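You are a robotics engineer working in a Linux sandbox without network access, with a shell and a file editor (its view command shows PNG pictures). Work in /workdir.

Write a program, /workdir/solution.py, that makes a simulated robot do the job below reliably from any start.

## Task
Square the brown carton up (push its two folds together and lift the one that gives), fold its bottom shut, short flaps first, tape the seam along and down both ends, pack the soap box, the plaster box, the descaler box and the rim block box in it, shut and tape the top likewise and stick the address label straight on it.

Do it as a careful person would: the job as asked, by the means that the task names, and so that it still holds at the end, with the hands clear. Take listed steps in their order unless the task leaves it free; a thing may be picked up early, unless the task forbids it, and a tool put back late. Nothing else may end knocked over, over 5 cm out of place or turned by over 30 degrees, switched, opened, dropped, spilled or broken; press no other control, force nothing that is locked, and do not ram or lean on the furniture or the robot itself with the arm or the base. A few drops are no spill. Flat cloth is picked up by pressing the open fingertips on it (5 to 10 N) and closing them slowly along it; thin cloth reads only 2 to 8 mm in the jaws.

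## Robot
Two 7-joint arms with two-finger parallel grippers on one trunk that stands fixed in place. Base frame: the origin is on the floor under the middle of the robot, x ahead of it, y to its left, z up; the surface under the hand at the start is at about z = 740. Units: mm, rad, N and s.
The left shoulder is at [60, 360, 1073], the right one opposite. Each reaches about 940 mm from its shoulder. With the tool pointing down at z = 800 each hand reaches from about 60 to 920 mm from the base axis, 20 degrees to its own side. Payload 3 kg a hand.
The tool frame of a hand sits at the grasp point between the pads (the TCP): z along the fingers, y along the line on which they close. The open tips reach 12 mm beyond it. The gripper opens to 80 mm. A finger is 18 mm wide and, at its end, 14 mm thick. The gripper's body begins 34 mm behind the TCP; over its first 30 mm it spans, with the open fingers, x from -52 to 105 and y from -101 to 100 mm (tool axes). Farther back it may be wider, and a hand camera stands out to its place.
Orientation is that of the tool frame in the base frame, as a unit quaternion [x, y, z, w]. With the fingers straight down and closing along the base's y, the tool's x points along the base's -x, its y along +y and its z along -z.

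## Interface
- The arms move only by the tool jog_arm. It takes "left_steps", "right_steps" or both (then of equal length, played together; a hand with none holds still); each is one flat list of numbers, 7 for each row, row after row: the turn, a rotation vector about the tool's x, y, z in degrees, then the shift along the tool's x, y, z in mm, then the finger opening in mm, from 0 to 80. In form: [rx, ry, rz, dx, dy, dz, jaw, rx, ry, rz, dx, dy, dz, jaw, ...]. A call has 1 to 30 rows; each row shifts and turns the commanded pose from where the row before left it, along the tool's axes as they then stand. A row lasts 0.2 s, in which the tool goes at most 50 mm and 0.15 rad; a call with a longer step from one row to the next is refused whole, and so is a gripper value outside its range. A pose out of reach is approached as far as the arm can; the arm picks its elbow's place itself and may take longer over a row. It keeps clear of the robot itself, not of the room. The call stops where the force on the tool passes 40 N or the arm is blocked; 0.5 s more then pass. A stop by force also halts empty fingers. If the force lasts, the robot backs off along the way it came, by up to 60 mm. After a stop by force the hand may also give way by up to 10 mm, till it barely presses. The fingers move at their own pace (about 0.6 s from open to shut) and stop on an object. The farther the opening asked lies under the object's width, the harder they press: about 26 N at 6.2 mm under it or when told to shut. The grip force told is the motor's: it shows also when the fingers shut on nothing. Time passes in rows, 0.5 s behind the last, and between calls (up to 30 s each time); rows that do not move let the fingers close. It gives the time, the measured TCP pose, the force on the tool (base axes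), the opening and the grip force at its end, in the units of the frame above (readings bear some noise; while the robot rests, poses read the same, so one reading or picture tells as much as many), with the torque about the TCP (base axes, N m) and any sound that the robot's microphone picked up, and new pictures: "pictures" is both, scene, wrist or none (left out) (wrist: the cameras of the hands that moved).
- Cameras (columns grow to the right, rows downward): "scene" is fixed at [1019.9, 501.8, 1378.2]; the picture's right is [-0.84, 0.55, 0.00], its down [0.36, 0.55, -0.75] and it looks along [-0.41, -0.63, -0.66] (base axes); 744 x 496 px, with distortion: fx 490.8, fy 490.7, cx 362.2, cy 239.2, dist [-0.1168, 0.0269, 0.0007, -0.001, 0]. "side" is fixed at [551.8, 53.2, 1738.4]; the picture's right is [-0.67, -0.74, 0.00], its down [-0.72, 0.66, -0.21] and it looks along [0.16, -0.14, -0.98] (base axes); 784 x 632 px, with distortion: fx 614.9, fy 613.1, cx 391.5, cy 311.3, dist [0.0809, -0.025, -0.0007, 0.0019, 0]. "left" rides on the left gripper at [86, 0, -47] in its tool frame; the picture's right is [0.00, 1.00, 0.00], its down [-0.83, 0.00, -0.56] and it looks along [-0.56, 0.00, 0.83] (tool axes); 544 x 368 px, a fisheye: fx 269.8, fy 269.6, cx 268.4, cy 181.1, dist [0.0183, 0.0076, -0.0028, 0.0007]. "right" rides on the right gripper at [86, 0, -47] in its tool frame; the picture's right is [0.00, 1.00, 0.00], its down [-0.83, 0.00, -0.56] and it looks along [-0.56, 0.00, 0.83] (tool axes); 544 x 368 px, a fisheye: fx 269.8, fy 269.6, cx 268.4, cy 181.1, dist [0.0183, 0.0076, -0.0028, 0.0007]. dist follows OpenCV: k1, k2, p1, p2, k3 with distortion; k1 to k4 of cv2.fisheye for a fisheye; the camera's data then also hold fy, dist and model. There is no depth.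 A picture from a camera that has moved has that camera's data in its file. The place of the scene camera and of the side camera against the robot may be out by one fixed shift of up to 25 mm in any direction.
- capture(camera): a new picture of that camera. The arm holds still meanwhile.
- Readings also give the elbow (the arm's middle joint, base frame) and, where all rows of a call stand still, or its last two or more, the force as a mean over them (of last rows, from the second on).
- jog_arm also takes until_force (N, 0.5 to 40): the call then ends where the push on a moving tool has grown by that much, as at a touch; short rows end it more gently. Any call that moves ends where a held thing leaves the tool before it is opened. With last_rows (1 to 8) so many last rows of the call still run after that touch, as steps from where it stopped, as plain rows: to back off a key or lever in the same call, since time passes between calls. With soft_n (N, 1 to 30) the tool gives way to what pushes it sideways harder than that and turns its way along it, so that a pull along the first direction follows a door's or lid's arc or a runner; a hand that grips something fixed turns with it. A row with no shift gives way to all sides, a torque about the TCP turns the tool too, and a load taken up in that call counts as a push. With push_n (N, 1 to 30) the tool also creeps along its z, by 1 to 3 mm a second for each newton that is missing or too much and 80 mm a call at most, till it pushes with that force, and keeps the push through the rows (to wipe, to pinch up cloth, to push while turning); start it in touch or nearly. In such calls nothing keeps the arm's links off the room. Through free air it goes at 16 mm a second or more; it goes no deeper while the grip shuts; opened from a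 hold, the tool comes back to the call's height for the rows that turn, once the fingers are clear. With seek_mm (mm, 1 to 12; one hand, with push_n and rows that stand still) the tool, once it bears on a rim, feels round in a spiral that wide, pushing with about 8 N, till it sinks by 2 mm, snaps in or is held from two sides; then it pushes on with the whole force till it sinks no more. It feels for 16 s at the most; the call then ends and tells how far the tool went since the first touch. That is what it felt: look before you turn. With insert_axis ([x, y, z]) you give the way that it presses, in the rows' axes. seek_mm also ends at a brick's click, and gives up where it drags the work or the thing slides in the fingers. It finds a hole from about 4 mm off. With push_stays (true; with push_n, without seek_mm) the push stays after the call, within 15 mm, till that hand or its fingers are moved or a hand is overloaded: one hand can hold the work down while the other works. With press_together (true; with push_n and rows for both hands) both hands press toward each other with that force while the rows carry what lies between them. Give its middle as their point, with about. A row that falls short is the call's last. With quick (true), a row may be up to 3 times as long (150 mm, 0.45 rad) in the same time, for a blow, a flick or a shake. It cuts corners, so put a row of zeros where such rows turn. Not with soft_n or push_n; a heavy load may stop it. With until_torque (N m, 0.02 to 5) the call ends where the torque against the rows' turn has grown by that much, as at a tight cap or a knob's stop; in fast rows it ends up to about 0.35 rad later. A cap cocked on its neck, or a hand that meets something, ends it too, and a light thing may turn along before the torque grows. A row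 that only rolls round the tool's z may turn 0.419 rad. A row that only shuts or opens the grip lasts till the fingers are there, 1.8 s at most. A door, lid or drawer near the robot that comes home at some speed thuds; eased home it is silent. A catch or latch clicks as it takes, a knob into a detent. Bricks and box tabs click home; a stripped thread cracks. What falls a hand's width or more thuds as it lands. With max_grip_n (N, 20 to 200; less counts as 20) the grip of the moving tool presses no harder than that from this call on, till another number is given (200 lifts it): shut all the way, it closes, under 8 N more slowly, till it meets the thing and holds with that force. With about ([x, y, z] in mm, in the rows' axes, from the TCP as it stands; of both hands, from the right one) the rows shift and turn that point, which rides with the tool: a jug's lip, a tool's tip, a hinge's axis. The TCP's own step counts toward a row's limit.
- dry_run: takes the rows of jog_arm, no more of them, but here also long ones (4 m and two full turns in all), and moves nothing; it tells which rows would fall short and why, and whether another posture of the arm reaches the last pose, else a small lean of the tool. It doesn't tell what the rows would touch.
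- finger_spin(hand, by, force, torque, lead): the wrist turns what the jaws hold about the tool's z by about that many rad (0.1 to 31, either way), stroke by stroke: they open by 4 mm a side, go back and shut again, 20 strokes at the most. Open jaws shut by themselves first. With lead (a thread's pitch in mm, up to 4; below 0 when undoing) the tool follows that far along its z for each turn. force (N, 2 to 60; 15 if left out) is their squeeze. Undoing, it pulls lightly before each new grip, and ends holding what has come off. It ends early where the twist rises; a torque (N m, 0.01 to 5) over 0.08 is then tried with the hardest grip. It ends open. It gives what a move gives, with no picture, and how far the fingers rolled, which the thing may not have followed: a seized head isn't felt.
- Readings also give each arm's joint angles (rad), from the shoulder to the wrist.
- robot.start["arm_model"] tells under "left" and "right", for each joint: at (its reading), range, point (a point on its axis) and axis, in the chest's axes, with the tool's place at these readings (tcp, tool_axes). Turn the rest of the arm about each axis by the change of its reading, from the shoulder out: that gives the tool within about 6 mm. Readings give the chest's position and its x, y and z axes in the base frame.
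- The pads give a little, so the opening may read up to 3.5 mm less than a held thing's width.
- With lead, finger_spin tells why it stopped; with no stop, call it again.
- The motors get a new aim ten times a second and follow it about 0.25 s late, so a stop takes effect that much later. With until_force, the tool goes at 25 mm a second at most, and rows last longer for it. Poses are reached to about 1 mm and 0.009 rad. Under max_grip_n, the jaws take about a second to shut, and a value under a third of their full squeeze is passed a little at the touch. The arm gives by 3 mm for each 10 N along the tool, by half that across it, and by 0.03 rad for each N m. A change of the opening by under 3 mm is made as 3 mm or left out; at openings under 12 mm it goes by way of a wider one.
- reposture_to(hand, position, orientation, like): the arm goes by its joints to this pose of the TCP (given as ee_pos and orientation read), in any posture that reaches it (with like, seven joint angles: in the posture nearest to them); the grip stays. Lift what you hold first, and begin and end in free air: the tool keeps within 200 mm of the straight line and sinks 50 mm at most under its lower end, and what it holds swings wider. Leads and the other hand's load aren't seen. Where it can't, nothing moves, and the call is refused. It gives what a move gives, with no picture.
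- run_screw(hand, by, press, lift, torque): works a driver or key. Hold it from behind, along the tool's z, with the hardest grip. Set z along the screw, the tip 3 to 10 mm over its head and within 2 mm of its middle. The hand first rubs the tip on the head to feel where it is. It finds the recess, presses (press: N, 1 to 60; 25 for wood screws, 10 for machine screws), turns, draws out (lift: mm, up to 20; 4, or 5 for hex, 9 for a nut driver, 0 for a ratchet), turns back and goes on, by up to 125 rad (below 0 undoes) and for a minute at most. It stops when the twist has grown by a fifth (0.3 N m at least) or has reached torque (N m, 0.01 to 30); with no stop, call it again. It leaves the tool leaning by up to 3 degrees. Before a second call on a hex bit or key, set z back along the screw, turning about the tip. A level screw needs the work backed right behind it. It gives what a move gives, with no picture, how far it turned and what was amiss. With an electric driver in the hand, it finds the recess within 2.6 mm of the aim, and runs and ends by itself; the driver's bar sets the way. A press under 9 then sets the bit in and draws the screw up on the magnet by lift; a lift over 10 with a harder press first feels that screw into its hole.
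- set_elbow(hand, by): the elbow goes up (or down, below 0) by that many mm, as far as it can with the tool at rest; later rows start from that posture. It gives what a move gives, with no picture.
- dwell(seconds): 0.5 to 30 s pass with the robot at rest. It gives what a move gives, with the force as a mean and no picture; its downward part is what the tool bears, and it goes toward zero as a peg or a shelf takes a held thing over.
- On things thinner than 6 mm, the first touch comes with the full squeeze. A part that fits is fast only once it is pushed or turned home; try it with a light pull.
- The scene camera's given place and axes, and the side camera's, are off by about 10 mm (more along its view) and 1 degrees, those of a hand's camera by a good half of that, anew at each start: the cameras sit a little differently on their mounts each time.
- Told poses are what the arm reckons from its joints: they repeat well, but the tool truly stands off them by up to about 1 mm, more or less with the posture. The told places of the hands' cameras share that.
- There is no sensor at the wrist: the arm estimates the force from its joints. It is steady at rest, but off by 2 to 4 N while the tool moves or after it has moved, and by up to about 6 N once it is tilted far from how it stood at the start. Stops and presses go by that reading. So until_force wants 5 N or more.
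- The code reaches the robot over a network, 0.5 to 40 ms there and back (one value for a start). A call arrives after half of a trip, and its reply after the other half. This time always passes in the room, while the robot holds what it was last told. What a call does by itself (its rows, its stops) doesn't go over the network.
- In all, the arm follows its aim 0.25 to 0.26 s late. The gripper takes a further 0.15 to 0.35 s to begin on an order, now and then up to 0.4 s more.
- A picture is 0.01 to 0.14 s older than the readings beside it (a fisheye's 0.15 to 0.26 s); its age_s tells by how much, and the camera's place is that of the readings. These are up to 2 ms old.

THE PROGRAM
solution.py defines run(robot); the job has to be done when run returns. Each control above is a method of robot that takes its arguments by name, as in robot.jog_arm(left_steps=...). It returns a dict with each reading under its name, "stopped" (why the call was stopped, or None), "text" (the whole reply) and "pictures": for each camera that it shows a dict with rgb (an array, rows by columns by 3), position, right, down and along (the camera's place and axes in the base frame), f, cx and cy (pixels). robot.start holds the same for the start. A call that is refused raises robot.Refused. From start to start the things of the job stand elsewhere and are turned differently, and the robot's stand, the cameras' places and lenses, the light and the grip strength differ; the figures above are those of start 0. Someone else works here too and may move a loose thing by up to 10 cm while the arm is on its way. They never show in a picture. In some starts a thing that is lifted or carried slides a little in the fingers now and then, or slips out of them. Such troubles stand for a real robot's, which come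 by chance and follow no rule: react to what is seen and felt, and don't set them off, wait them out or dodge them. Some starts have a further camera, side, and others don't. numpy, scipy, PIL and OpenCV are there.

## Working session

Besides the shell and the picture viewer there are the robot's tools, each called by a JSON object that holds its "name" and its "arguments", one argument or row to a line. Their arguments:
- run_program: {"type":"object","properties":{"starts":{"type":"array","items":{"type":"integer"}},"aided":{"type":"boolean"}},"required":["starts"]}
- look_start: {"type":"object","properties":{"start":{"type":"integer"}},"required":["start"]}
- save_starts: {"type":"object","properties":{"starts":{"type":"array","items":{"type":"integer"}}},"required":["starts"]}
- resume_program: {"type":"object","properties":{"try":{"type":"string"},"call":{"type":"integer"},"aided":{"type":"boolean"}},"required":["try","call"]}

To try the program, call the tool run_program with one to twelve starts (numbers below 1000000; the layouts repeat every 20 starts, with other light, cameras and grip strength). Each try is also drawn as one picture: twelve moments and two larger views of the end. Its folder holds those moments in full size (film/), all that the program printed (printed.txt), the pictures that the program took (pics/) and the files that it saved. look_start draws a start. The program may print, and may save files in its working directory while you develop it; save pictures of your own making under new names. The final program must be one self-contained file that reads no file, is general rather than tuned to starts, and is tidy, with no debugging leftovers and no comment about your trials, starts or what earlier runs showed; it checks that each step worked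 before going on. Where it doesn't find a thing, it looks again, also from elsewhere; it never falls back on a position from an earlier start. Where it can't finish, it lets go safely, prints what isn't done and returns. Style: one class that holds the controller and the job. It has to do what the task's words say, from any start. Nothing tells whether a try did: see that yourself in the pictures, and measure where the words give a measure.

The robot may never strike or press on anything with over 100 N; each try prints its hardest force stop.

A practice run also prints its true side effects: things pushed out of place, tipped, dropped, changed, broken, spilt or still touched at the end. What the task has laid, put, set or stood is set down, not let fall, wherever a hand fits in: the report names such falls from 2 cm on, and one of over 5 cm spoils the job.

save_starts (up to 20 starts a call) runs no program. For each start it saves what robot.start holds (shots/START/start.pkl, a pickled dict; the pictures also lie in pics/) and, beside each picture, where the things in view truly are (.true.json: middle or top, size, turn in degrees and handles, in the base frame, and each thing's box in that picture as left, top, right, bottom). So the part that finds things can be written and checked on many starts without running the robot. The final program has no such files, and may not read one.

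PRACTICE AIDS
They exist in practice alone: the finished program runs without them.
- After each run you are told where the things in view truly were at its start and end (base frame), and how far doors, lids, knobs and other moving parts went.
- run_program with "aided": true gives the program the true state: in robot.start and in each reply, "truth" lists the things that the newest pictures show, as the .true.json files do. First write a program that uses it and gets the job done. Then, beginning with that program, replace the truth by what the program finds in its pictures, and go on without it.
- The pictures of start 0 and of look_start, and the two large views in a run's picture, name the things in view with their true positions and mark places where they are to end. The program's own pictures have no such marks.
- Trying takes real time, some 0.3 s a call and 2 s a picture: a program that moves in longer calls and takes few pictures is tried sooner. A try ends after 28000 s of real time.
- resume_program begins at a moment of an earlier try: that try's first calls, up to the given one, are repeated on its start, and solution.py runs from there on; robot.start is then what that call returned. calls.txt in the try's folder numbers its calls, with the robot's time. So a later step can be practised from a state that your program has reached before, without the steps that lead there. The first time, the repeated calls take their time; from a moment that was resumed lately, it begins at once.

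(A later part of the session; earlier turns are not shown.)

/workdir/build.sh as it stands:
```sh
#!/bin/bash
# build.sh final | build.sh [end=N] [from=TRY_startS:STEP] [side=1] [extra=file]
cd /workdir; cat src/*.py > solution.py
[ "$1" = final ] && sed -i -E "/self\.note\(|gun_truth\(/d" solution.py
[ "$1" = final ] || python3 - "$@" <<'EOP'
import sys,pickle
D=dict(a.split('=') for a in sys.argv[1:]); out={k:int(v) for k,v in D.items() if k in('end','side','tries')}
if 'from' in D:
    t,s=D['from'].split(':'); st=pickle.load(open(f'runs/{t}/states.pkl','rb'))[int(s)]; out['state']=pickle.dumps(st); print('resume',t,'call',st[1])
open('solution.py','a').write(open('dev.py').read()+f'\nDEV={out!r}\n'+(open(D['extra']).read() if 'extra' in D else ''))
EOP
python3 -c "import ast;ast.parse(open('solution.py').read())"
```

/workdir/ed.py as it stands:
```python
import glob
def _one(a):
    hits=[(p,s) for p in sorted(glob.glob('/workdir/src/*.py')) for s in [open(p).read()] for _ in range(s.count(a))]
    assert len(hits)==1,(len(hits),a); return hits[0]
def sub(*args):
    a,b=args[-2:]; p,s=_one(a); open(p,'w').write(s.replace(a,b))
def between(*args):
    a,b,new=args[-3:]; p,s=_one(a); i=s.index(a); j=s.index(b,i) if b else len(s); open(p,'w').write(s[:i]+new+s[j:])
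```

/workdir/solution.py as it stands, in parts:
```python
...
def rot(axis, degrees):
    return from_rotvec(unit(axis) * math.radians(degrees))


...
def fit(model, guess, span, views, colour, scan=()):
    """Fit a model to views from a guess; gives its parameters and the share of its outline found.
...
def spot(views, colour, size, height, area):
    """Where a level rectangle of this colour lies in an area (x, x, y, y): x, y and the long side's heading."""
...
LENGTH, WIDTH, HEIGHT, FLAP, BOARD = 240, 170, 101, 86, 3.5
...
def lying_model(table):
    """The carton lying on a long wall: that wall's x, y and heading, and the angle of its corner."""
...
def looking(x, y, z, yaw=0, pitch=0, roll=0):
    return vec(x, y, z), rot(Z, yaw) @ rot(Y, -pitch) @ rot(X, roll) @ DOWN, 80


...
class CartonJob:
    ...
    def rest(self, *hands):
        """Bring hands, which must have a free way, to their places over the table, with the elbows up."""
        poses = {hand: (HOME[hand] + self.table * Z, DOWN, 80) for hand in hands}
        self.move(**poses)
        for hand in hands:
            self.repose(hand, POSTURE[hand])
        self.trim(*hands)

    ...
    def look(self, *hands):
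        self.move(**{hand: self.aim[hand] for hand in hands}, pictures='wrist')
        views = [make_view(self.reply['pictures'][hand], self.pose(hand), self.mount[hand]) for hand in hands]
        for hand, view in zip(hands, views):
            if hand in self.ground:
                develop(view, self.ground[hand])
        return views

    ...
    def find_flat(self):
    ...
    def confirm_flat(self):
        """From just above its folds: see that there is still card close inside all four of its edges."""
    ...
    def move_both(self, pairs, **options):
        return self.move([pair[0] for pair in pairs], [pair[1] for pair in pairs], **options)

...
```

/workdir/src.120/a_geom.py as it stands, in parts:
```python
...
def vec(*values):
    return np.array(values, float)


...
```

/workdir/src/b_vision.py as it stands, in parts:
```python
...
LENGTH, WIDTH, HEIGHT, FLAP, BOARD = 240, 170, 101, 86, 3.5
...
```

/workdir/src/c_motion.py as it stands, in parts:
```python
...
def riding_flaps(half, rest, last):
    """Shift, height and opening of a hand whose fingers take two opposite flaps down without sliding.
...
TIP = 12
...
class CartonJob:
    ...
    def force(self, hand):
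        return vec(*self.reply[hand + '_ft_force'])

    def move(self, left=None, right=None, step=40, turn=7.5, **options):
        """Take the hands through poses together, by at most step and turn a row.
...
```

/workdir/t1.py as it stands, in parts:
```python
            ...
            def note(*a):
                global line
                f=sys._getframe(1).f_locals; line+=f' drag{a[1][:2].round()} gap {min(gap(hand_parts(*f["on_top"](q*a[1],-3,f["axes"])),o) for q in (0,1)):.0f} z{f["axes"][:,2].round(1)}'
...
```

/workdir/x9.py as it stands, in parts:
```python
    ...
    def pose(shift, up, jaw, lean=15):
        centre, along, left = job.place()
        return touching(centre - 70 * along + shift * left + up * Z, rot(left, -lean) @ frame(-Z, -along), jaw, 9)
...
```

```bash
cd /workdir && rm -rf src.125 && cp -r src src.125 && python3 - <<'E'
from ed import sub, between
between('''    def bear_down(self, idle):''','''            force = self.force('left')[2] - idle''','''    def gape(self):
        """How far the left finger tips stand over where shut flaps would be."""
        position, axes, _ = self.pose('left')
        return (position + axes @ vec(9, 0, TIP))[2] - self.rim - 2.2

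    def bear_down(self, idle):
        """Press the left fingers on the flaps until these are shut and the carton cannot slide."""
        for _ in range(3):
''')
sub("deeper = max(1.3 * high, (22 - force) / 2)","deeper = max(1.3 * self.gape(), (22 - force) / 2)")
sub("""        self.move([pose(*point) for point in riding_flaps(WIDTH / 2, self.carton[[4, 6]], -3)], step=8)
        self.bear_down(idle)
""","""
        # The fingers go straight down as far as the lower flap, since one finger alone would shove the carton aside.
        self.move([pose(*point) for point in riding_flaps(WIDTH / 2, [self.carton[[4, 6]].max()] * 2, -3)], step=8)
        self.bear_down(idle)
        self.note('gape', self.gape())
        if self.gape() > 6:
            raise RuntimeError('the long flaps do not shut')
""")
E
cat src/b_vision.py
```

```text
def features(view):
    grey = cv2.cvtColor(view.rgb, cv2.COLOR_RGB2GRAY)
    found, codes = cv2.SIFT_create(contrastThreshold=0.01, edgeThreshold=8).detectAndCompute(grey, view.free)
    rays = camera_rays(view, np.array([point.pt for point in found]) - 0.25)
    return rays, np.sqrt(codes / codes.sum(axis=1, keepdims=True))


def matched_rays(views):
    """For each pair of views, the rays to the details that both of them show."""
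    found = [features(view) for view in views]
    pairs = []
    for i, j in combinations(range(len(views)), 2):
        (rays_i, codes_i), (rays_j, codes_j) = found[i], found[j]
        planes = unit(np.cross(rays_i @ views[i].axes.T, views[j].origin - views[i].origin))
        likeness = np.where(np.abs(planes @ views[j].axes @ rays_j.T) < 0.08, codes_i @ codes_j.T, 0)
        best = np.argsort(-likeness, axis=1)[:, :2]
        rows = np.arange(len(best))
        apart = np.sqrt(np.maximum(2 - 2 * likeness[rows[:, None], best], 0))
        sure = (apart[:, 0] < np.minimum(0.5, 0.75 * apart[:, 1])) & (likeness.argmax(axis=0)[best[:, 0]] == rows)
        pairs.append((views[i], views[j], rays_i[sure], rays_j[best[sure, 0]]))
    return pairs


def find_mount(views):
    """The mount error that makes the views of one camera agree, and how many details then do."""
    pairs = matched_rays(views)

    def misfit(mount):
        for view in views:
            remount(view, mount)
        errors = []
        for first, second, rays_1, rays_2 in pairs:
            rays_1, rays_2 = rays_1 @ first.axes.T, rays_2 @ second.axes.T
            base = second.origin - first.origin
            plane_1, plane_2 = np.cross(rays_1, base), np.cross(rays_2, base)
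            scale = first.focal[0] / np.sqrt((plane_1 ** 2 + plane_2 ** 2).sum(axis=1))
            errors.append(scale * (plane_1 * rays_2).sum(axis=1))
        return np.concatenate(errors + [mount[:3], mount[3:] / 15])

    mount = np.zeros(6)
    for pixels in (4, 1.5, 0.5):
        mount = least_squares(misfit, mount, loss='cauchy', f_scale=pixels, x_scale=[1, 1, 1, 6, 6, 6]).x
    return mount, int((np.abs(misfit(mount)) < 1).sum())


# ---------------------------------------------------------------- colours and edges

# Hues as log(red / green) and log(blue / green) against the table's, and how far off they may be.
HUES = {'brown': (0.38, -0.49, 24), 'red': (1.0, -0.2, 22), 'purple': (0.6, 0.21, 26), 'green': (-0.29, -0.44, 35),
        'blue': (-0.25, 0.29, 35), 'yellow': (0.27, -0.95, 15), 'red or orange': (0.65, -0.5, 55)}


def ramp(value, none, full):
    return np.clip((value - none) / (full - none), 0, 1)


def lookup(image, pixels):
    """Values of an image at pixels of any shape, zero outside it."""
    flat = pixels.reshape(-1, pixels.shape[-2], 2).astype(np.float32)
    return cv2.remap(image, flat, None, cv2.INTER_LINEAR).reshape(pixels.shape[:-1] + image.shape[2:])


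def log_colours(view):
    """Two hue channels and the brightness."""
    red, green, blue = cv2.split(np.log(cv2.GaussianBlur(view.rgb.astype(np.float32), (0, 0), 0.7) + 8))
    return cv2.merge([red - green, blue - green, (red + green + blue) / 3])


def table_colour(views, table):
    """The commonest colour in the table's plane."""
    grid = np.stack(np.meshgrid(np.arange(580, 1000, 10), np.arange(-650, 400, 10), [table]), axis=-1)[:, :, 0]
    pixels = [project(view, grid) for view in views]
    colours = np.vstack([lookup(log_colours(view), at)[lookup(view.free, at) > 0] for view, at in zip(views, pixels)])
    counts, us, vs = np.histogram2d(colours[:, 0], colours[:, 1], bins=100, range=((-1, 1), (-1, 1)))
    i, j = np.unravel_index(cv2.GaussianBlur(counts, (0, 0), 1).argmax(), counts.shape)
    return np.median(colours[np.hypot(colours[:, 0] - us[i], colours[:, 1] - vs[j]) < 0.08], axis=0)


def develop(view, ground):
    """Add the colours against the table's, and the edges (by twice their angle), to a view."""
    view.colours = log_colours(view) - np.float32(ground)
    weighted = view.colours * np.float32([1.5, 1.5, 1])
    gx, gy = cv2.Sobel(weighted, -1, 1, 0, scale=1 / 8), cv2.Sobel(weighted, -1, 0, 1, scale=1 / 8)
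    xx, xy, yy = (gx * gx).sum(axis=2), (gx * gy).sum(axis=2), (gy * gy).sum(axis=2)
    strongest = cv2.dilate(xx + yy, np.ones((5, 5), np.uint8)) + 0.025 ** 2
    view.edges = cv2.merge([(xx - yy) / strongest, 2 * xy / strongest]) * view.free[..., None]
    view.tints = {}


def tint(view, colour):
    """How surely each pixel has this colour, from 0 to 1."""
    if colour not in view.tints:
        u, v, light = cv2.split(view.colours)
        if colour == 'white':
            sure = ramp(light, -0.15, 0.2) * ramp(np.hypot(u - 0.15, v + 0.12), 0.17, 0.1)
        else:
            u0, v0, spread = HUES[colour]
            along = (u * u0 + v * v0) / (u0 * u0 + v0 * v0)
            off = np.abs(np.degrees(np.arctan2(u * v0 - v * u0, u * u0 + v * v0)))
            sure = ramp(along, 0.58 if colour == 'brown' else 0.4, 0.8) * ramp(off, spread, 0.6 * spread)
        view.tints[colour] = sure.astype(np.float32)
    return view.tints[colour]


def seen_share(views, images, points):
    """For each point the mean of the images over the views that show it, and the number of these."""
    total, count = 0, 0
    for view, image in zip(views, images):
        pixels = project(view, points)
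        shown = lookup(view.free, pixels) > 0
        total, count = total + shown * lookup(image, pixels), count + shown
    return total / np.maximum(count, 1), count


# ---------------------------------------------------------------- fitting solid models to views
# A model turns a vector of parameters into parts: (shape, position, axes).

def block(size, tinted=True, spacing=9):
    half = np.array(size, float) / 2
    points, tangents = [], []
    for axis in np.flatnonzero(half > 3):
        count = math.ceil(2 * half[axis] / spacing)
        for step, first, second in product((np.arange(count) + 0.5) / count * 2 - 1, (-1, 1), (-1, 1)):
            points.append(np.insert([float(first), second], axis, step) * half)
            tangents.append(np.eye(3)[axis])
    return SimpleNamespace(points=np.array(points), tangents=np.array(tangents), tinted=tinted,
                           normals=np.vstack([np.eye(3), -np.eye(3)]), offsets=np.r_[half, half])


def cylinder(radius, height, tinted=True):
    turn = np.linspace(0, 2 * np.pi, 40, endpoint=False)
    out = np.column_stack([np.cos(turn), np.sin(turn), 0 * turn])
    return SimpleNamespace(points=np.vstack([radius * out + side * height / 2 * Z for side in (1, -1)]),
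                           tangents=np.tile(np.cross(Z, out), (2, 1)), tinted=tinted,
                           normals=np.vstack([out, Z, -Z]), offsets=np.r_[[radius] * 40, height / 2, height / 2])


def first_hit(parts, origin, rays):
    """How far each ray goes before it meets a part, and whether that part has the model's colour."""
    distance, tinted = np.full(len(rays), np.inf), np.zeros(len(rays))
    for shape, position, axes in parts:
        normals = shape.normals @ axes.T
        speed = rays @ normals.T + 1e-12
        reach = (shape.offsets - normals @ (origin - position)) / speed
        enter = np.where(speed < 0, reach, -np.inf).max(axis=1)
        hit = (enter > 0) & (enter < np.where(speed > 0, reach, np.inf).min(axis=1)) & (enter < distance)
        distance[hit], tinted[hit] = enter[hit], shape.tinted
    return distance, tinted


def edge_points(parts):
    return np.vstack([position + shape.points @ axes.T for shape, position, axes in parts])


def visible_edges(parts, view):
    """The edge points that a view shows: numbers, pixels, normals, and the side that the colour is on."""
    points = edge_points(parts)
    pixels = project(view, points)
    along = project(view, points + np.vstack([shape.tangents @ axes.T for shape, _, axes in parts])) - pixels
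    away = np.linalg.norm(points - view.origin, axis=1)
    shown = np.flatnonzero((lookup(view.free, pixels) > 0) & (np.linalg.norm(along, axis=1) * away > 60))
    distance, _ = first_hit(parts, view.origin, unit(points[shown] - view.origin))
    shown = shown[distance > away[shown] - 0.7]
    normals = unit(along[shown][:, ::-1] * [1, -1])
    sides = [first_hit(parts, view.origin, camera_rays(view, pixels[shown] + step * normals) @ view.axes.T)[1]
             for step in (1.2, -1.2)]
    return shown, pixels[shown], normals, sides[0] - sides[1]


def evidence(view, colour, pixels, normals, sides, offsets):
    """How much the picture looks like the model's edge, at these offsets across each edge point."""
    across = pixels[:, None] + normals[:, None] * offsets[:, None]
    doubled = np.column_stack([normals[:, 0] ** 2 - normals[:, 1] ** 2, 2 * normals[:, 0] * normals[:, 1]])
    edge = np.maximum((lookup(view.edges, across) * doubled[:, None]).sum(axis=2), 0)
    image, step = tint(view, colour), 2.5 * normals[:, None]
    change = sides[:, None] * (lookup(image, across + step) - lookup(image, across - step))
    return edge * np.where(sides[:, None] == 0, 0.5, 0.4 + 1.6 * np.maximum(change, 0))


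def judge(model, params, views, colour):
    """The net support for a model's edges, and the share of its outline that is really there."""
    support, outline = 0, []
    parts = model(params)
    for view in views:
        _, pixels, normals, sides = visible_edges(parts, view)
        if len(pixels):
            found = evidence(view, colour, pixels, normals, sides, np.linspace(-1.5, 1.5, 5)).max(axis=1)
            support += (found - np.where(sides == 0, 0.15, 0.6)).sum()
            outline += list(found[sides != 0] > 0.6)
    return support, sum(outline) / (len(outline) + 5)


def refine(model, params, span, views, colour):
    """The best parameters within about this span, with the model's motion taken as linear."""
    parts = model(params)
    free = np.flatnonzero(span)
    nudged = np.array([edge_points(model(params + 0.1 * span * np.eye(len(span))[i])) for i in free])
    seen = [(view, *visible_edges(parts, view)) for view in views]
    seen = [entry for entry in seen if len(entry[1])]
    if not seen:
        return params
    slopes = np.hstack([10 * ((project(view, nudged[:, shown]) - pixels) * normals).sum(axis=2)
                        for view, shown, pixels, normals, _ in seen])
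    reach = np.clip(2 * np.percentile(np.linalg.norm(slopes, axis=0), 90), 4, 70)
    offsets = np.linspace(-reach, reach, 161)
    profiles = np.vstack([evidence(view, colour, *edges, offsets) for view, _, *edges in seen])
    profiles = gaussian_filter1d(profiles, 4, axis=1)
    profiles[:, [0, -1]] = 0
    profiles /= profiles.max(axis=1).mean() + 1e-6
    rows, random = np.arange(len(profiles)), np.random.default_rng(0)
    trials = random.uniform(-1, 1, (1500, len(free))) * random.uniform(0, 1, (1500, 1)) ** 0.3
    for width in (0.2, 0.12, 0.07, 0.04, 0.02, 0):
        columns = np.clip(np.rint(80 + trials @ slopes * (80 / reach)), 0, 160).astype(int)
        order = np.argsort((trials ** 2).sum(axis=1) - profiles[rows, columns].sum(axis=1))
        best = trials[order[:12]]
        changed = random.random((360, len(free))) < max(0.5, 1 / len(free))
        trials = np.vstack([best, np.repeat(best, 30, axis=0) + changed * random.normal(0, width, changed.shape)])
    result = params.copy()
    result[free] += best.mean(axis=0) * span[free]
    return result


def fit(model, guess, span, views, colour, scan=()):
    """Fit a model to views from a guess; gives its parameters and the share of its outline found.

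    The parameters named in scan move few edges, and are also tried one by one over their whole span.
    """
    params, span = np.array(guess, float), np.array(span, float)
    for scale in (1, 0.4, 0.15, 0.08):
        params = refine(model, params, span * scale, views, colour)
        for i in scan if scale == 0.15 else ():
            values = np.r_[params[i], guess[i] + np.arange(-span[i], span[i] + 1, 2.5)]
            trials = np.where(np.arange(len(span)) == i, values[:, None], params)
            params = max(trials, key=lambda p: judge(model, p, views, colour)[0])
    return params, judge(model, params, views, colour)[1]


def spot(views, colour, size, height, area):
    """Where a level rectangle of this colour lies in an area (x, x, y, y): x, y and the long side's heading."""
    xs, ys = np.arange(area[0], area[1], 4.0), np.arange(area[2], area[3], 4.0)
    grid = np.stack(np.meshgrid(xs, ys, [height], indexing='ij'), axis=-1)[:, :, 0]
    share, _ = seen_share(views, [tint(view, colour) for view in views], grid)
    steps = 4.0 * np.arange(-int(math.hypot(*size) / 8 + 4), int(math.hypot(*size) / 8 + 4) + 1)
    best = (-1, None)
    for heading in range(0, 180, 6):
        long = np.abs(steps[:, None] * cos(heading) + steps * sin(heading)) - size[0] / 2
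        short = np.abs(steps * cos(heading) - steps[:, None] * sin(heading)) - size[1] / 2
        outside = np.maximum(long, short)
        inner, rim = outside <= 0, (outside > 0) & (outside < 14)
        score = cv2.filter2D(share.astype(np.float32), -1, inner / inner.sum() - 0.7 * rim / rim.sum(),
                             borderType=cv2.BORDER_CONSTANT)
        i, j = np.unravel_index(score.argmax(), score.shape)
        if score[i, j] > best[0]:
            best = (score[i, j], vec(xs[i], ys[j], heading))
    return best[1] if best[0] > 0.2 else None


# ---------------------------------------------------------------- the things of the job

LENGTH, WIDTH, HEIGHT, FLAP, BOARD = 240, 170, 101, 86, 3.5
BOXES = {'rim block box': ('yellow', (88, 50, 32)), 'descaler box': ('blue', (80, 48, 34)),
         'plaster box': ('green', (90, 52, 26)), 'soap box': ('purple', (85, 54, 30))}
FLAP_STAGES = (0, 0, 0, 0), (0, 65, 0, 65), (0, 88, 40, 88), (42, 88, 35, 88), (90, 90, 90, 90)
LABEL, PINCH, FEEDER_HEIGHT = (114, 76, 1), 17, 75
GUN_HEIGHT, GUN_GRASP, ROLLER = 29, vec(43, 0, -3), vec(230, -34.5, 0)
GUN_STANCES = ((GUN_HEIGHT, np.eye(3)), (GUN_HEIGHT, rot(X, 180)),
               (18, rot(Y, -7) @ rot(X, 90)), (32, rot(Y, -20) @ rot(X, -90)))
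GUN_COLOUR, GUN_HAND = 'red or orange', rot(Y, -15) @ DOWN

WALLS = [block((side, BOARD, HEIGHT)) for side in (LENGTH, WIDTH)]
FLAPS = [block((side, BOARD, FLAP)) for side in (LENGTH - 6, WIDTH - 6)]
HANDLE, STRIP = block((127.5, 20.6, 30), spacing=6), block((103, 1, 48), spacing=3)
ROLL, HUB, WHEEL = cylinder(53.5, 48), cylinder(36.5, 49.5), cylinder(12, 48)
FEEDER, TABLE = block((144, 120, FEEDER_HEIGHT + 2)), block((2000, 2000, 40), spacing=500)
PALM, CAMERA, FINGER = block((62, 202, 70)), block((160, 50, 80)), block((18, 16, 46))
WRIST, FOREARM = cylinder(52, 120), cylinder(46, 150)


def carton_parts(centre, axes, corner, upper, lower):
    """Walls and flaps round the third axis; corner is 90 when square.

    The flaps are folded in by the angles given, in the order right, far, left, near.
    """
    along, across, up = axes.T
    slant = cos(corner) * along + sin(corner) * across
    folds = [centre + s * LENGTH / 2 * along + t * WIDTH / 2 * slant for s, t in ((-1, -1), (1, -1), (1, 1), (-1, 1))]
    parts = []
    for i, run in enumerate((along, slant, -along, -slant)):
        inward = np.cross(up, run)
        middle = (folds[i] + folds[(i + 1) % 4]) / 2 - BOARD / 2 * inward
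        parts.append((WALLS[i % 2], middle, np.column_stack([run, inward, up])))
        for end, angle in ((1, upper[i]), (-1, lower[i])):
            out = end * cos(angle) * up + sin(angle) * inward
            hinge = middle + end * (HEIGHT / 2 - BOARD * (i % 2)) * up
            parts.append((FLAPS[i % 2], hinge + FLAP / 2 * out, np.column_stack([run, np.cross(out, run), out])))
    return parts


def lying_model(table):
    """The carton lying on a long wall: that wall's x, y and heading, and the angle of its corner."""
    def model(p):
        along = rot(Z, p[2]) @ X
        centre = vec(p[0], p[1], table + BOARD) + WIDTH / 2 * (cos(p[3]) * along + sin(p[3]) * Z)
        return carton_parts(centre, np.column_stack([along, Z, np.cross(along, Z)]), p[3], [0] * 4, [0] * 4)
    return model


def standing_model(rim, lower):
    """The carton standing on end: x, y, heading, the angle of its corner and its upper flaps' angles."""
    def model(p):
        return carton_parts(vec(p[0], p[1], rim - HEIGHT / 2), rot(Z, p[2]), p[3], p[4:8], [lower] * 4)
    return model


def level_model(size, z):
    """A block that lies level with its middle at this height: x, y and heading."""
    shape = block(size, spacing=5)
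    return lambda p: [(shape, vec(p[0], p[1], z), rot(Z, p[2]))]


def gun_parts(position, axes):
    """The tape gun, from the middle of its handle: x to the nose, y to the roll, z along the roll's axis."""
    roll = position + axes @ vec(124, 25.6, 0)
    return [(HANDLE, position, axes), (ROLL, roll, axes), (HUB, roll, axes), (WHEEL, position + axes @ ROLLER, axes),
            (STRIP, position + axes @ vec(195, 5, 0), axes @ rot(Z, -62))]


def resting_gun(table, height, turn):
    """The tape gun on the table, flat or on an edge: its handle's x, y and heading."""
    return lambda p: gun_parts(vec(p[0], p[1], table + height), rot(Z, p[2]) @ turn)


def gap(first, second):
    """About how far two lists of parts are apart; below zero where they overlap."""
    return min((((points - position) @ axes) @ shape.normals.T - shape.offsets).max(axis=1).min()
               for points, parts in ((edge_points(first), second), (edge_points(second), first))
               for shape, position, axes in parts)
```

```bash
cd /workdir && cat src/d_square.py
```

```text
    # ------------------------------------------------------------ squaring the carton up

    def find_flat(self):
        views = []
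        for place in ((650, -290, self.table + 290, 0, -22), (660, -170, self.table + 270, -40, -12)):
            self.move(right=looking(*place))
            views += self.look('right')
        self.rest('right')
        guess = spot(views, 'brown', (LENGTH + WIDTH, HEIGHT + 2 * FLAP), self.table + 8, (480, 1020, -620, 100))
        if guess is None:
            raise RuntimeError('the flat carton is not to be seen')
        heading = guess[2] - 180
        wall = guess[:2] - WIDTH / 2 * (rot(Z, heading) @ X)[:2]
        self.lying, share = fit(lying_model(self.table), (*wall, heading, 2), (14, 14, 5, 0), views, 'brown')
        if share < 0.6:
            raise RuntimeError('the carton does not lie flat')

    def confirm_flat(self):
        """From just above its folds: see that there is still card close inside all four of its edges."""
        views, axes = self.look(*HANDS), rot(Z, self.lying[2])
        run, side = np.tile(np.linspace(-1, 1, 21), (2, 1)), np.outer((-1, 1), np.ones(21))
        ring = np.stack([np.vstack([side, run]) * ((LENGTH + WIDTH) / 2 - 9) + WIDTH / 2,
                         np.vstack([run, side]) * (HEIGHT / 2 + FLAP - 9), np.full((4, 21), 8)], axis=-1)
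        share, count = seen_share(views, [tint(view, 'brown') for view in views],
                                  vec(*self.lying[:2], self.table) + ring @ axes.T)
        if (share.sum(axis=1) < 0.7 * (count > 0).sum(axis=1)).any():
            raise RuntimeError('the flat carton is no longer there')

    def bring_flat(self):
        """Slide the flat carton, by its side edges, to where both hands reach its folds."""
        goal = vec(660, -176, -90)

        def grip(place, squeeze, height):
            along = rot(Z, place[2]) @ X
            away = np.cross(Z, along)
            wall = vec(place[0], place[1], self.table + height) - 93 * away
            return (touching(wall - (117 - squeeze) * along, rot(away, 4) @ frame(-Z, -along), 50, -9),
                    touching(wall + (288 - squeeze) * along, rot(away, -14) @ frame(-Z, along), 50, -9))

        for _ in range(4):
            self.find_flat()
            if norm(self.lying[:2] - goal[:2]) < 7 and abs(self.lying[2] - goal[2]) < 2.5:
                return
            self.move(*grip(self.lying, -8, 90))
            self.move(*grip(self.lying, -8, 55))
            self.trim(*HANDS)
            self.confirm_flat()
            self.move(*grip(self.lying, -8, 2), step=10)
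            self.move(*grip(self.lying, 4, 2), step=4)
            self.move_both([grip(self.lying[:3] + part * (goal - self.lying[:3]), 4, 2)
                            for part in (0.25, 0.5, 0.75, 1)], step=10, turn=1.5)
            self.move_both([grip(goal, -6, 3), grip(goal, -6, 130)], step=20)
            self.rest(*HANDS)
        raise RuntimeError('the flat carton does not slide into place')

    def move_both(self, pairs, **options):
        return self.move([pair[0] for pair in pairs], [pair[1] for pair in pairs], **options)

    def square_up(self):
        """Open the carton until it is square, take it between the hands and stand it up, bottom on top."""
        self.bring_flat()
        along = rot(Z, self.lying[2]) @ X
        away = np.cross(Z, along)
        hinge = vec(*self.lying[:2], self.table + BOARD) + LENGTH / 2 * along

        def tips(side, point, lean, corner=-9):
            return touching(point, rot(away, side * lean) @ frame(-Z, side * along), 50, corner)

        def left(rise, lean, squeeze):
            return tips(-1, hinge + (LENGTH - squeeze) * (sin(rise) * Z - cos(rise) * along), lean)

        def right(rise, lean, squeeze, overlap=6):
            outward, under = cos(rise) * along + sin(rise) * Z, sin(rise) * along - cos(rise) * Z
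            point = hinge + (WIDTH - squeeze) * outward
            point = point + rot(away, lean) @ (min(3, rise / 8) * along - overlap * Z)
            if rise > 30:
                point = point + under * max(0, BOARD - (point - hinge) @ under)
            return tips(1, point, lean)

        # Feel the table beside the folds, push the folds together and lift the right one.
        beside = moved(left(0, 5, -9), -BOARD * Z), moved(right(1.9, -5, -9), -3.1 * Z)
        self.move_both([[moved(pose, height * Z) for pose in beside] for height in (90, 55)])
        self.trim(*HANDS)
        self.confirm_flat()
        self.move(*[moved(pose, 6 * Z) for pose in beside], step=8)
        for depth in (3, 5, 7):
            self.move(*[moved(pose, -depth * Z) for pose in beside], step=1)
            self.note('touch', [(self.pose(h)[0][2] - pose[0][2], self.force(h)[2]) for h, pose in zip(HANDS, beside)])
            if min(self.force(hand)[2] for hand in HANDS) > 6:
                break
        self.move(moved(left(0, 5, -9), -Z), right(1.9, -5, -9), step=3)
        self.note('beside', [(self.pose(h)[0][2] - pose[0][2], self.force(h)[2]) for h, pose in zip(HANDS, beside)])
        self.move(moved(left(0, 5, 11), -Z), right(1.9, -5, 11), step=5)
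        self.move([moved(left(0, 5, squeeze), -Z) for squeeze in (11, 11, 10, 3)],
                  [right(6, -4, 11), right(12, 2, 11), right(22, 10, 9), right(36, 15, 2)], step=8)
        views = self.look(*HANDS)
        shut, opened = (judge(lying_model(self.table), np.r_[self.lying[:3], corner], views, 'brown')[0]
                        for corner in (2, 35))
        self.note('pop', shut, opened)
        if opened < shut:
            self.move(moved(left(0, 5, -9), 100 * Z), right(40, 15, -30))
            raise RuntimeError('the folds did not give')

        # Raise the left fold until the carton stands on a short wall, then push it square.
        stages = (12, 42, 17), (25, 48, 19), (38, 54, 22), (52, 58, 28), (64, 62, 35)
        self.move_both([(left(rise, min(45, 7 + 0.8 * rise), 1), right(other, lean, 1, 8))
                        for rise, other, lean in stages], step=10)
        self.move_both([(left(64, left_lean, 0), right(rise, lean, 1, 6 if rise > 5 else 4))
                        for left_lean, rise, lean in ((55, 45, 32), (68, 28, 27), (80, 12, 22), (90, 4, 20))], step=12)
        middle = hinge + WIDTH / 2 * along + 155 * Z

        def pusher(depth, up=0):
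            return tips(-1, middle - (88.5 - depth) * along + up * Z, 90, 0)

        def plate(depth, up=0):
            return touching(middle + (88.5 - depth) * along + up * Z, frame(-along, -away), 80)

        def slant(corner):
            return cos(corner) / sin(corner)

        self.move([pusher(-103, 35), pusher(-164 * slant(63))], step=10)
        self.move(right=[tips(1, hinge + 188 * along + 25 * Z, 25), tips(1, hinge + 192 * along + 110 * Z, 50),
                         plate(-8, 35), plate(101 * slant(63) - 5)], step=15)
        self.move_both([(pusher(-164 * slant(corner)), plate(101 * slant(corner) - 3)) for corner in (70, 80, 90)],
                       step=10)
        self.move(pusher(5), plate(5), step=3)
        if (self.force('right') - self.force('left')) @ along < 8:
            raise RuntimeError('the carton is not between the hands')

        def carry(point, turned, roll=0):
            tip = point - 83.5 * turned @ along - 9 * sin(roll) * turned @ along
            position, axes, jaw = plate(5)
            return (touching(tip, rot(Z, roll) @ turned @ pusher(5)[1], 50),
                    (point + turned @ (position - middle), turned @ axes, jaw))

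        heading, roll = -20, 14
        swing = heading - 90 - self.lying[2]
        start = middle + 30 * Z
        goal = vec(686, -175, self.table + FLAP + HEIGHT / 2 - 1) + 35 * rot(Z, heading) @ X
        self.move_both([carry(start + part * (goal + 62 * Z - start),
                              rot(Z, part * (swing + roll)) @ rot(-along, 90 * part)) for part in np.linspace(0, 1, 7)],
                       step=15, turn=6)
        self.move_both([carry(goal + (62 - 52 * part) * Z, rot(Z, swing + roll * (1 - part)) @ rot(-along, 90),
                              roll * part) for part in (1 / 3, 2 / 3, 1)], step=10)
        holding = carry(goal, rot(Z, swing) @ rot(-along, 90), roll)
        self.move(*holding, step=4)
        out = rot(Z, heading) @ Y
        self.move(moved(holding[0], 15 * out), moved(holding[1], -15 * out), step=5)
        self.move(moved(holding[0], 30 * out + 150 * Z), moved(holding[1], -30 * out + 150 * Z))
        self.rim, self.lower_flaps = self.table + FLAP + HEIGHT - 0.5, 0
        self.carton = vec(691, -177, heading, 90, 0, 0, 0, 0)
```

```bash
cd /workdir && python3 - <<'E'
from ed import sub, between
between('''    def find_flat(self):''','''    def confirm_flat(self):''','''    def find_flat(self):
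        """Find the flat carton; if need be it is looked for from further places."""
        views = []
        for places in (((650, -290, 290, 0, -22), (660, -170, 270, -40, -12)),
                       ((560, -400, 260, 0, 0), (700, -400, 270, 0, -28))):
            for x, y, height, yaw, pitch in places:
                self.move(right=looking(x, y, self.table + height, yaw, pitch))
                views += self.look('right')
            self.rest('right')
            guess = spot(views, 'brown', (LENGTH + WIDTH, HEIGHT + 2 * FLAP), self.table + 8, (480, 1020, -620, 100))
            if guess is not None:
                heading = guess[2] - 180
                wall = guess[:2] - WIDTH / 2 * (rot(Z, heading) @ X)[:2]
                self.lying, share = fit(lying_model(self.table), (*wall, heading, 2), (14, 14, 5, 0), views, 'brown')
                if share >= 0.6:
                    return
        raise RuntimeError('the carton is not to be seen lying flat')

''')
# move_both belongs with the other moves
sub('''    def move_both(self, pairs, **options):
        return self.move([pair[0] for pair in pairs], [pair[1] for pair in pairs], **options)

''','')
sub('''    def play(self, paths, options):''','''    def move_both(self, pairs, **options):
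        return self.move([pair[0] for pair in pairs], [pair[1] for pair in pairs], **options)

    def play(self, paths, options):''')
sub("except (RuntimeError, self.robot.Refused) as trouble:","except (RuntimeError, ValueError, self.robot.Refused) as trouble:")
E
./build.sh final && awk 'length>120{print FILENAME": "FNR": "length}' solution.py; cp solution.py final_129.py; diff final_125.py final_129.py; python3 - <<'E'
# unused names / undefined globals
import ast,builtins,re
s=open('/workdir/solution.py').read(); t=ast.parse(s)
defs=[n.name for n in ast.walk(t) if isinstance(n,ast.FunctionDef)]+[x.id for n in t.body if isinstance(n,ast.Assign) for g in n.targets for x in ast.walk(g) if isinstance(x,ast.Name)]
print('unused',[d for d in defs if len(re.findall(r'\b'+d+r'\b',s))<2])
for f in ast.walk(t):
    if isinstance(f,ast.FunctionDef):
        st={x.id for x in ast.walk(f) if isinstance(x,ast.Name) and isinstance(x.ctx,ast.Store)}; ld={x.id for x in ast.walk(f) if isinstance(x,ast.Name) and isinstance(x.ctx,ast.Load)}
        if st-ld-{'_'}: print(f.name,st-ld-{'_'})
print(sum(isinstance(n,ast.ClassDef) for n in ast.walk(t)),'class;',len(s.splitlines()),'lines; open(' , 'open(' in s)
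E
```

```text
596a597,599
>     def move_both(self, pairs, **options):
>         return self.move([pair[0] for pair in pairs], [pair[1] for pair in pairs], **options)
> 
707a711
>         """Find the flat carton; if need be it is looked for from further places."""
709,720c713,726
<         for place in ((650, -290, self.table + 290, 0, -22), (660, -170, self.table + 270, -40, -12)):
<             self.move(right=looking(*place))
<             views += self.look('right')
<         self.rest('right')
<         guess = spot(views, 'brown', (LENGTH + WIDTH, HEIGHT + 2 * FLAP), self.table + 8, (480, 1020, -620, 100))
<         if guess is None:
<             raise RuntimeError('the flat carton is not to be seen')
<         heading = guess[2] - 180
<         wall = guess[:2] - WIDTH / 2 * (rot(Z, heading) @ X)[:2]
<         self.lying, share = fit(lying_model(self.table), (*wall, heading, 2), (14, 14, 5, 0), views, 'brown')
<         if share < 0.6:
<             raise RuntimeError('the carton does not lie flat')
---
>         for places in (((650, -290, 290, 0, -22), (660, -170, 270, -40, -12)),
>                        ((560, -400, 260, 0, 0), (700, -400, 270, 0, -28))):
>             for x, y, height, yaw, pitch in places:
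>                 self.move(right=looking(x, y, self.table + height, yaw, pitch))
>                 views += self.look('right')
>             self.rest('right')
>             guess = spot(views, 'brown', (LENGTH + WIDTH, HEIGHT + 2 * FLAP), self.table + 8, (480, 1020, -620, 100))
>             if guess is not None:
>                 heading = guess[2] - 180
>                 wall = guess[:2] - WIDTH / 2 * (rot(Z, heading) @ X)[:2]
>                 self.lying, share = fit(lying_model(self.table), (*wall, heading, 2), (14, 14, 5, 0), views, 'brown')
>                 if share >= 0.6:
>                     return
>         raise RuntimeError('the carton is not to be seen lying flat')
760,762d765
<     def move_both(self, pairs, **options):
<         return self.move([pair[0] for pair in pairs], [pair[1] for pair in pairs], **options)
< 
1142a1146,1150
>     def gape(self):
>         """How far the left finger tips stand over where shut flaps would be."""
>         position, axes, _ = self.pose('left')
>         return (position + axes @ vec(9, 0, TIP))[2] - self.rim - 2.2
> 
1146,1147d1153
<             position, axes, _ = self.pose('left')
<             high = (position + axes @ vec(9, 0, TIP))[2] - self.rim - 2.2
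1149c1155
<             deeper = max(1.3 * high, (22 - force) / 2)
---
>             deeper = max(1.3 * self.gape(), (22 - force) / 2)
1164c1170,1172
<         self.move([pose(*point) for point in riding_flaps(WIDTH / 2, self.carton[[4, 6]], -3)], step=8)
---
> 
>         # The fingers go straight down as far as the lower flap, since one finger alone would shove the carton aside.
>         self.move([pose(*point) for point in riding_flaps(WIDTH / 2, [self.carton[[4, 6]].max()] * 2, -3)], step=8)
1165a1174,1175
>         if self.gape() > 6:
>             raise RuntimeError('the long flaps do not shut')
1640c1650
<             except (RuntimeError, self.robot.Refused) as trouble:
---
>             except (RuntimeError, ValueError, self.robot.Refused) as trouble:
unused ['__init__']
1 class; 1678 lines; open( False
```

{"name": "run_program", "arguments": {
  "starts": [440,441,442,443,444,445,446,447,448,460,480,465]
}}

```text
start 440: the program ran to its end; ended at 1051 s after 483 calls; force stops 0; side effects: none; picture: runs/129_start440/film.png
truly, at the start (base frame, mm): brown carton middle [680.0, -180.0, 742.0], turned -81.0 degrees; soap box middle [728.0, 57.0, 755.0], turned -89.0 degrees; brown carton inside top [636.0, -187.0, 828.0], turned -81.0 degrees; plaster box middle [777.0, 214.0, 753.0], turned -114.0 degrees; descaler box middle [619.0, 26.0, 757.0], turned -101.0 degrees; rim block box middle [644.0, 204.0, 756.0], turned -86.0 degrees; address label middle [892.0, 103.0, 815.0], turned -102.0 degrees; brown carton front bottom flap middle [588.0, -195.0, 742.0], turned to 0.0 degrees (shut 90.0, open 0.0); brown carton left bottom flap middle [586.0, -160.0, 749.0], turned to 0.0 degrees (shut 90.0, open 0.0); brown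 carton back bottom flap middle [614.0, -363.0, 752.0], turned to 0.0 degrees (shut 90.0, open 0.0); brown carton left wall middle [675.0, -146.0, 749.0], turned to 2.0 degrees (shut 90.0, open 0.0); brown carton right bottom flap middle [624.0, -397.0, 745.0], turned to -0.0 degrees (shut 90.0, open 0.0); brown carton back wall middle [707.0, -348.0, 752.0], turned to 178.0 degrees (shut 90.0, open 0.0); brown carton right wall middle [713.0, -383.0, 745.0], turned to 2.0 degrees (shut 90.0, open 0.0); brown carton left top flap middle [763.0, -131.0, 749.0], turned to 0.0 degrees (shut 90.0, open 0.0); brown carton front top flap middle [773.0, -166.0, 742.0], turned to 0.0 degrees (shut 90.0, open 0.0)
truly, at the end (base frame, mm): brown carton middle [704.0, -97.0, 792.0], turned -19.0 degrees; soap box middle [667.0, -204.0, 818.0], turned -109.0 degrees; brown carton inside top [675.0, -179.0, 748.0], turned -19.0 degrees; plaster box middle [668.0, -205.0, 790.0], turned -109.0 degrees; descaler box middle [666.0, -206.0, 760.0], turned -109.0 degrees; rim block box middle [752.0, -236.0, 763.0], turned -110.0 degrees; address label middle [691.0, -137.0, 845.0], turned -109.0 degrees; brown carton back top flap middle [664.0, -222.0, 843.0], turned to 90.2 degrees (shut 90.0, open 0.0); brown carton back wall middle [650.0, -263.0, 792.0], turned to 91.2 degrees (shut 90.0, open 0.0); brown carton front top flap middle [689.0, -138.0, 843.0], turned to 90.2 degrees (shut 90.0, open 0.0); brown carton left top flap middle [603.0, -154.0, 839.0], turned to 90.0 degrees (shut 90.0, open 0.0); brown carton right top flap middle [751.0, -207.0, 839.0], turned to 90.0 degrees (shut 90.0, open 0.0); brown carton left wall middle [562.0, -140.0, 792.0], turned to 88.8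 degrees (shut 90.0, open 0.0); brown carton back bottom flap middle [664.0, -222.0, 742.0], turned to 90.0 degrees (shut 90.0, open 0.0); brown carton right wall middle [792.0, -220.0, 792.0], turned to 88.8 degrees (shut 90.0, open 0.0); red tape gun middle [783.0, -584.0, 769.0], turned 10.0 degrees
truly, parts that move: brown carton front bottom flap turns from 90 (shut) to 0 (open) degrees: 0 at the start, 0 to 90.3 on the way, 90 at the end; brown carton left bottom flap turns from 90 (shut) to 0 (open) degrees: 0 at the start, 0 to 126.8 on the way, 89.7 at the end; brown carton back bottom flap turns from 90 (shut) to 0 (open) degrees: 0 at the start, -0.9 to 90.3 on the way, 90 at the end; brown carton left wall turns from 90 (shut) to 0 (open) degrees: 2 at the start, 2 to 126.6 on the way, 88.8 at the end; brown carton right bottom flap turns from 90 (shut) to 0 (open) degrees: -0 at the start, -0 to 136.6 on the way, 89.7 at the end; brown carton back wall turns from 90 (shut) to 0 (open) degrees: 178 at the start, 53.4 to 178 on the way, 91.2 at the end; brown carton right wall turns from 90 (shut) to 0 (open) degrees: 2 at the start, 2 to 126.6 on the way, 88.8 at the end; brown carton left top flap turns from 90 (shut) to 0 (open) degrees: 0 at the start, 0 to 136.4 on the way, 90 at the end
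The job is done.

start 441: the program ran to its end; ended at 1161 s after 533 calls; force stops 0; side effects: none; picture: runs/129_start441/film.png
truly, at the start (base frame, mm): brown carton middle [718.0, -209.0, 742.0], turned -72.0 degrees; soap box middle [816.0, 4.0, 755.0], turned -110.0 degrees; brown carton inside top [675.0, -223.0, 828.0], turned -72.0 degrees; plaster box middle [777.0, 166.0, 753.0], turned -106.0 degrees; descaler box middle [682.0, 33.0, 757.0], turned -87.0 degrees; rim block box middle [655.0, 186.0, 756.0], turned -81.0 degrees; address label middle [916.0, 106.0, 815.0], turned -103.0 degrees; brown carton front bottom flap middle [628.0, -238.0, 742.0], turned to 0.0 degrees (shut 90.0, open 0.0); brown carton left bottom flap middle [621.0, -203.0, 749.0], turned to 0.0 degrees (shut 90.0, open 0.0); brown carton back bottom flap middle [679.0, -400.0, 752.0], turned to 0.0 degrees (shut 90.0, open 0.0); brown carton left wall middle [707.0, -176.0, 749.0], turned to 2.0 degrees (shut 90.0, open 0.0); brown carton back wall middle [769.0, -371.0, 752.0], turned to 178.0 degrees (shut 90.0, open 0.0); brown carton left top flap middle [793.0, -149.0, 749.0], turned to 0.0 degrees (shut 90.0, open 0.0); brown carton front top flap middle [807.0, -181.0, 742.0], turned to 0.0 degrees (shut 90.0, open 0.0); brown carton back top flap middle [858.0, -343.0, 752.0], turned to 0.0 degrees (shut 90.0, open 0.0); red tape gun middle [784.0, -586.0, 769.0], turned 10.0 degrees
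truly, at the end (base frame, mm): brown carton middle [704.0, -100.0, 792.0], turned -20.0 degrees; soap box middle [666.0, -205.0, 818.0], turned -110.0 degrees; brown carton inside top [675.0, -182.0, 748.0], turned -20.0 degrees; plaster box middle [665.0, -206.0, 790.0], turned -110.0 degrees; descaler box middle [664.0, -205.0, 760.0], turned -109.0 degrees; rim block box middle [749.0, -237.0, 763.0], turned -111.0 degrees; address label middle [695.0, -141.0, 845.0], turned -109.0 degrees; brown carton back top flap middle [664.0, -224.0, 843.0], turned to 90.2 degrees (shut 90.0, open 0.0); brown carton back wall middle [650.0, -265.0, 792.0], turned to 91.3 degrees (shut 90.0, open 0.0); brown carton front top flap middle [690.0, -141.0, 843.0], turned to 90.3 degrees (shut 90.0, open 0.0); brown carton left top flap middle [603.0, -155.0, 839.0], turned to 90.0 degrees (shut 90.0, open 0.0); brown carton right top flap middle [751.0, -210.0, 839.0], turned to 90.0 degrees (shut 90.0, open 0.0); brown carton left wall middle [562.0, -142.0, 792.0], turned to 88.7 degrees (shut 90.0, open 0.0); brown carton back bottom flap middle [664.0, -224.0, 742.0], turned to 90.0 degrees (shut 90.0, open 0.0); brown carton right wall middle [792.0, -223.0, 792.0], turned to 88.7 degrees (shut 90.0, open 0.0); red tape gun middle [786.0, -583.0, 769.0], turned 11.0 degrees
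truly, parts that move: brown carton front bottom flap turns from 90 (shut) to 0 (open) degrees: 0 at the start, 0 to 90.3 on the way, 90 at the end; brown carton left bottom flap turns from 90 (shut) to 0 (open) degrees: 0 at the start, 0 to 128.6 on the way, 89.7 at the end; brown carton back bottom flap turns from 90 (shut) to 0 (open) degrees: 0 at the start, -1.2 to 90.3 on the way, 90 at the end; brown carton left wall turns from 90 (shut) to 0 (open) degrees: 2 at the start, 2 to 126.1 on the way, 88.7 at the end; brown carton back wall turns from 90 (shut) to 0 (open) degrees: 178 at the start, 53.9 to 178 on the way, 91.3 at the end; brown carton left top flap turns from 90 (shut) to 0 (open) degrees: 0 at the start, 0 to 136.9 on the way, 90 at the end; brown carton front top flap turns from 90 (shut) to 0 (open) degrees: 0 at the start, -1.8 to 90.3 on the way, 90.3 at the end; brown carton back top flap turns from 90 (shut) to 0 (open) degrees: 0 at the start, -1.8 to 90.3 on the way, 90.2 at the end
Trouble: stopped in row 5 (left hand): the held thing left the tool; the commanded pose is now the measured one
The job is done.

start 442: the program ran to its end; ended at 1009 s after 463 calls; force stops 0; side effects: none; picture: runs/129_start442/film.png
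truly, at the start (base frame, mm): brown carton middle [685.0, -168.0, 742.0], turned -74.0 degrees; soap box middle [763.0, 38.0, 755.0], turned -92.0 degrees; brown carton inside top [642.0, -181.0, 828.0], turned -74.0 degrees; plaster box middle [769.0, 169.0, 753.0], turned -94.0 degrees; descaler box middle [665.0, 27.0, 757.0], turned -92.0 degrees; rim block box middle [687.0, 199.0, 756.0], turned -78.0 degrees; address label middle [855.0, 139.0, 815.0], turned -94.0 degrees; brown carton front bottom flap middle [594.0, -194.0, 742.0], turned to 0.0 degrees (shut 90.0, open 0.0); brown carton left bottom flap middle [588.0, -160.0, 749.0], turned to 0.0 degrees (shut 90.0, open 0.0); brown carton back bottom flap middle [642.0, -358.0, 752.0], turned to 0.0 degrees (shut 90.0, open 0.0); brown carton left wall middle [675.0, -135.0, 749.0], turned to 2.0 degrees (shut 90.0, open 0.0); brown carton back wall middle [732.0, -332.0, 752.0], turned to 178.0 degrees (shut 90.0, open 0.0); brown carton left top flap middle [761.0, -110.0, 749.0], turned to 0.0 degrees (shut 90.0, open 0.0); brown carton front top flap middle [775.0, -142.0, 742.0], turned to 0.0 degrees (shut 90.0, open 0.0); brown carton back top flap middle [822.0, -306.0, 752.0], turned to 0.0 degrees (shut 90.0, open 0.0)
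truly, at the end (base frame, mm): brown carton middle [700.0, -100.0, 792.0], turned -19.0 degrees; soap box middle [666.0, -206.0, 818.0], turned -109.0 degrees; brown carton inside top [672.0, -182.0, 748.0], turned -19.0 degrees; plaster box middle [667.0, -208.0, 790.0], turned -109.0 degrees; descaler box middle [664.0, -207.0, 760.0], turned -109.0 degrees; rim block box middle [744.0, -236.0, 763.0], turned -109.0 degrees; address label middle [694.0, -141.0, 845.0], turned -108.0 degrees; brown carton back top flap middle [663.0, -225.0, 843.0], turned to 90.2 degrees (shut 90.0, open 0.0); brown carton back wall middle [649.0, -266.0, 792.0], turned to 92.3 degrees (shut 90.0, open 0.0); brown carton front top flap middle [686.0, -141.0, 843.0], turned to 90.3 degrees (shut 90.0, open 0.0); brown carton left top flap middle [601.0, -155.0, 839.0], turned to 90.0 degrees (shut 90.0, open 0.0); brown carton right top flap middle [749.0, -210.0, 839.0], turned to 90.0 degrees (shut 90.0, open 0.0); brown carton left wall middle [560.0, -143.0, 792.0], turned to 87.7 degrees (shut 90.0, open 0.0); brown carton back bottom flap middle [663.0, -225.0, 742.0], turned to 90.0 degrees (shut 90.0, open 0.0); brown carton right wall middle [790.0, -223.0, 792.0], turned to 87.7 degrees (shut 90.0, open 0.0); red tape gun middle [783.0, -583.0, 769.0], turned 8.0 degrees
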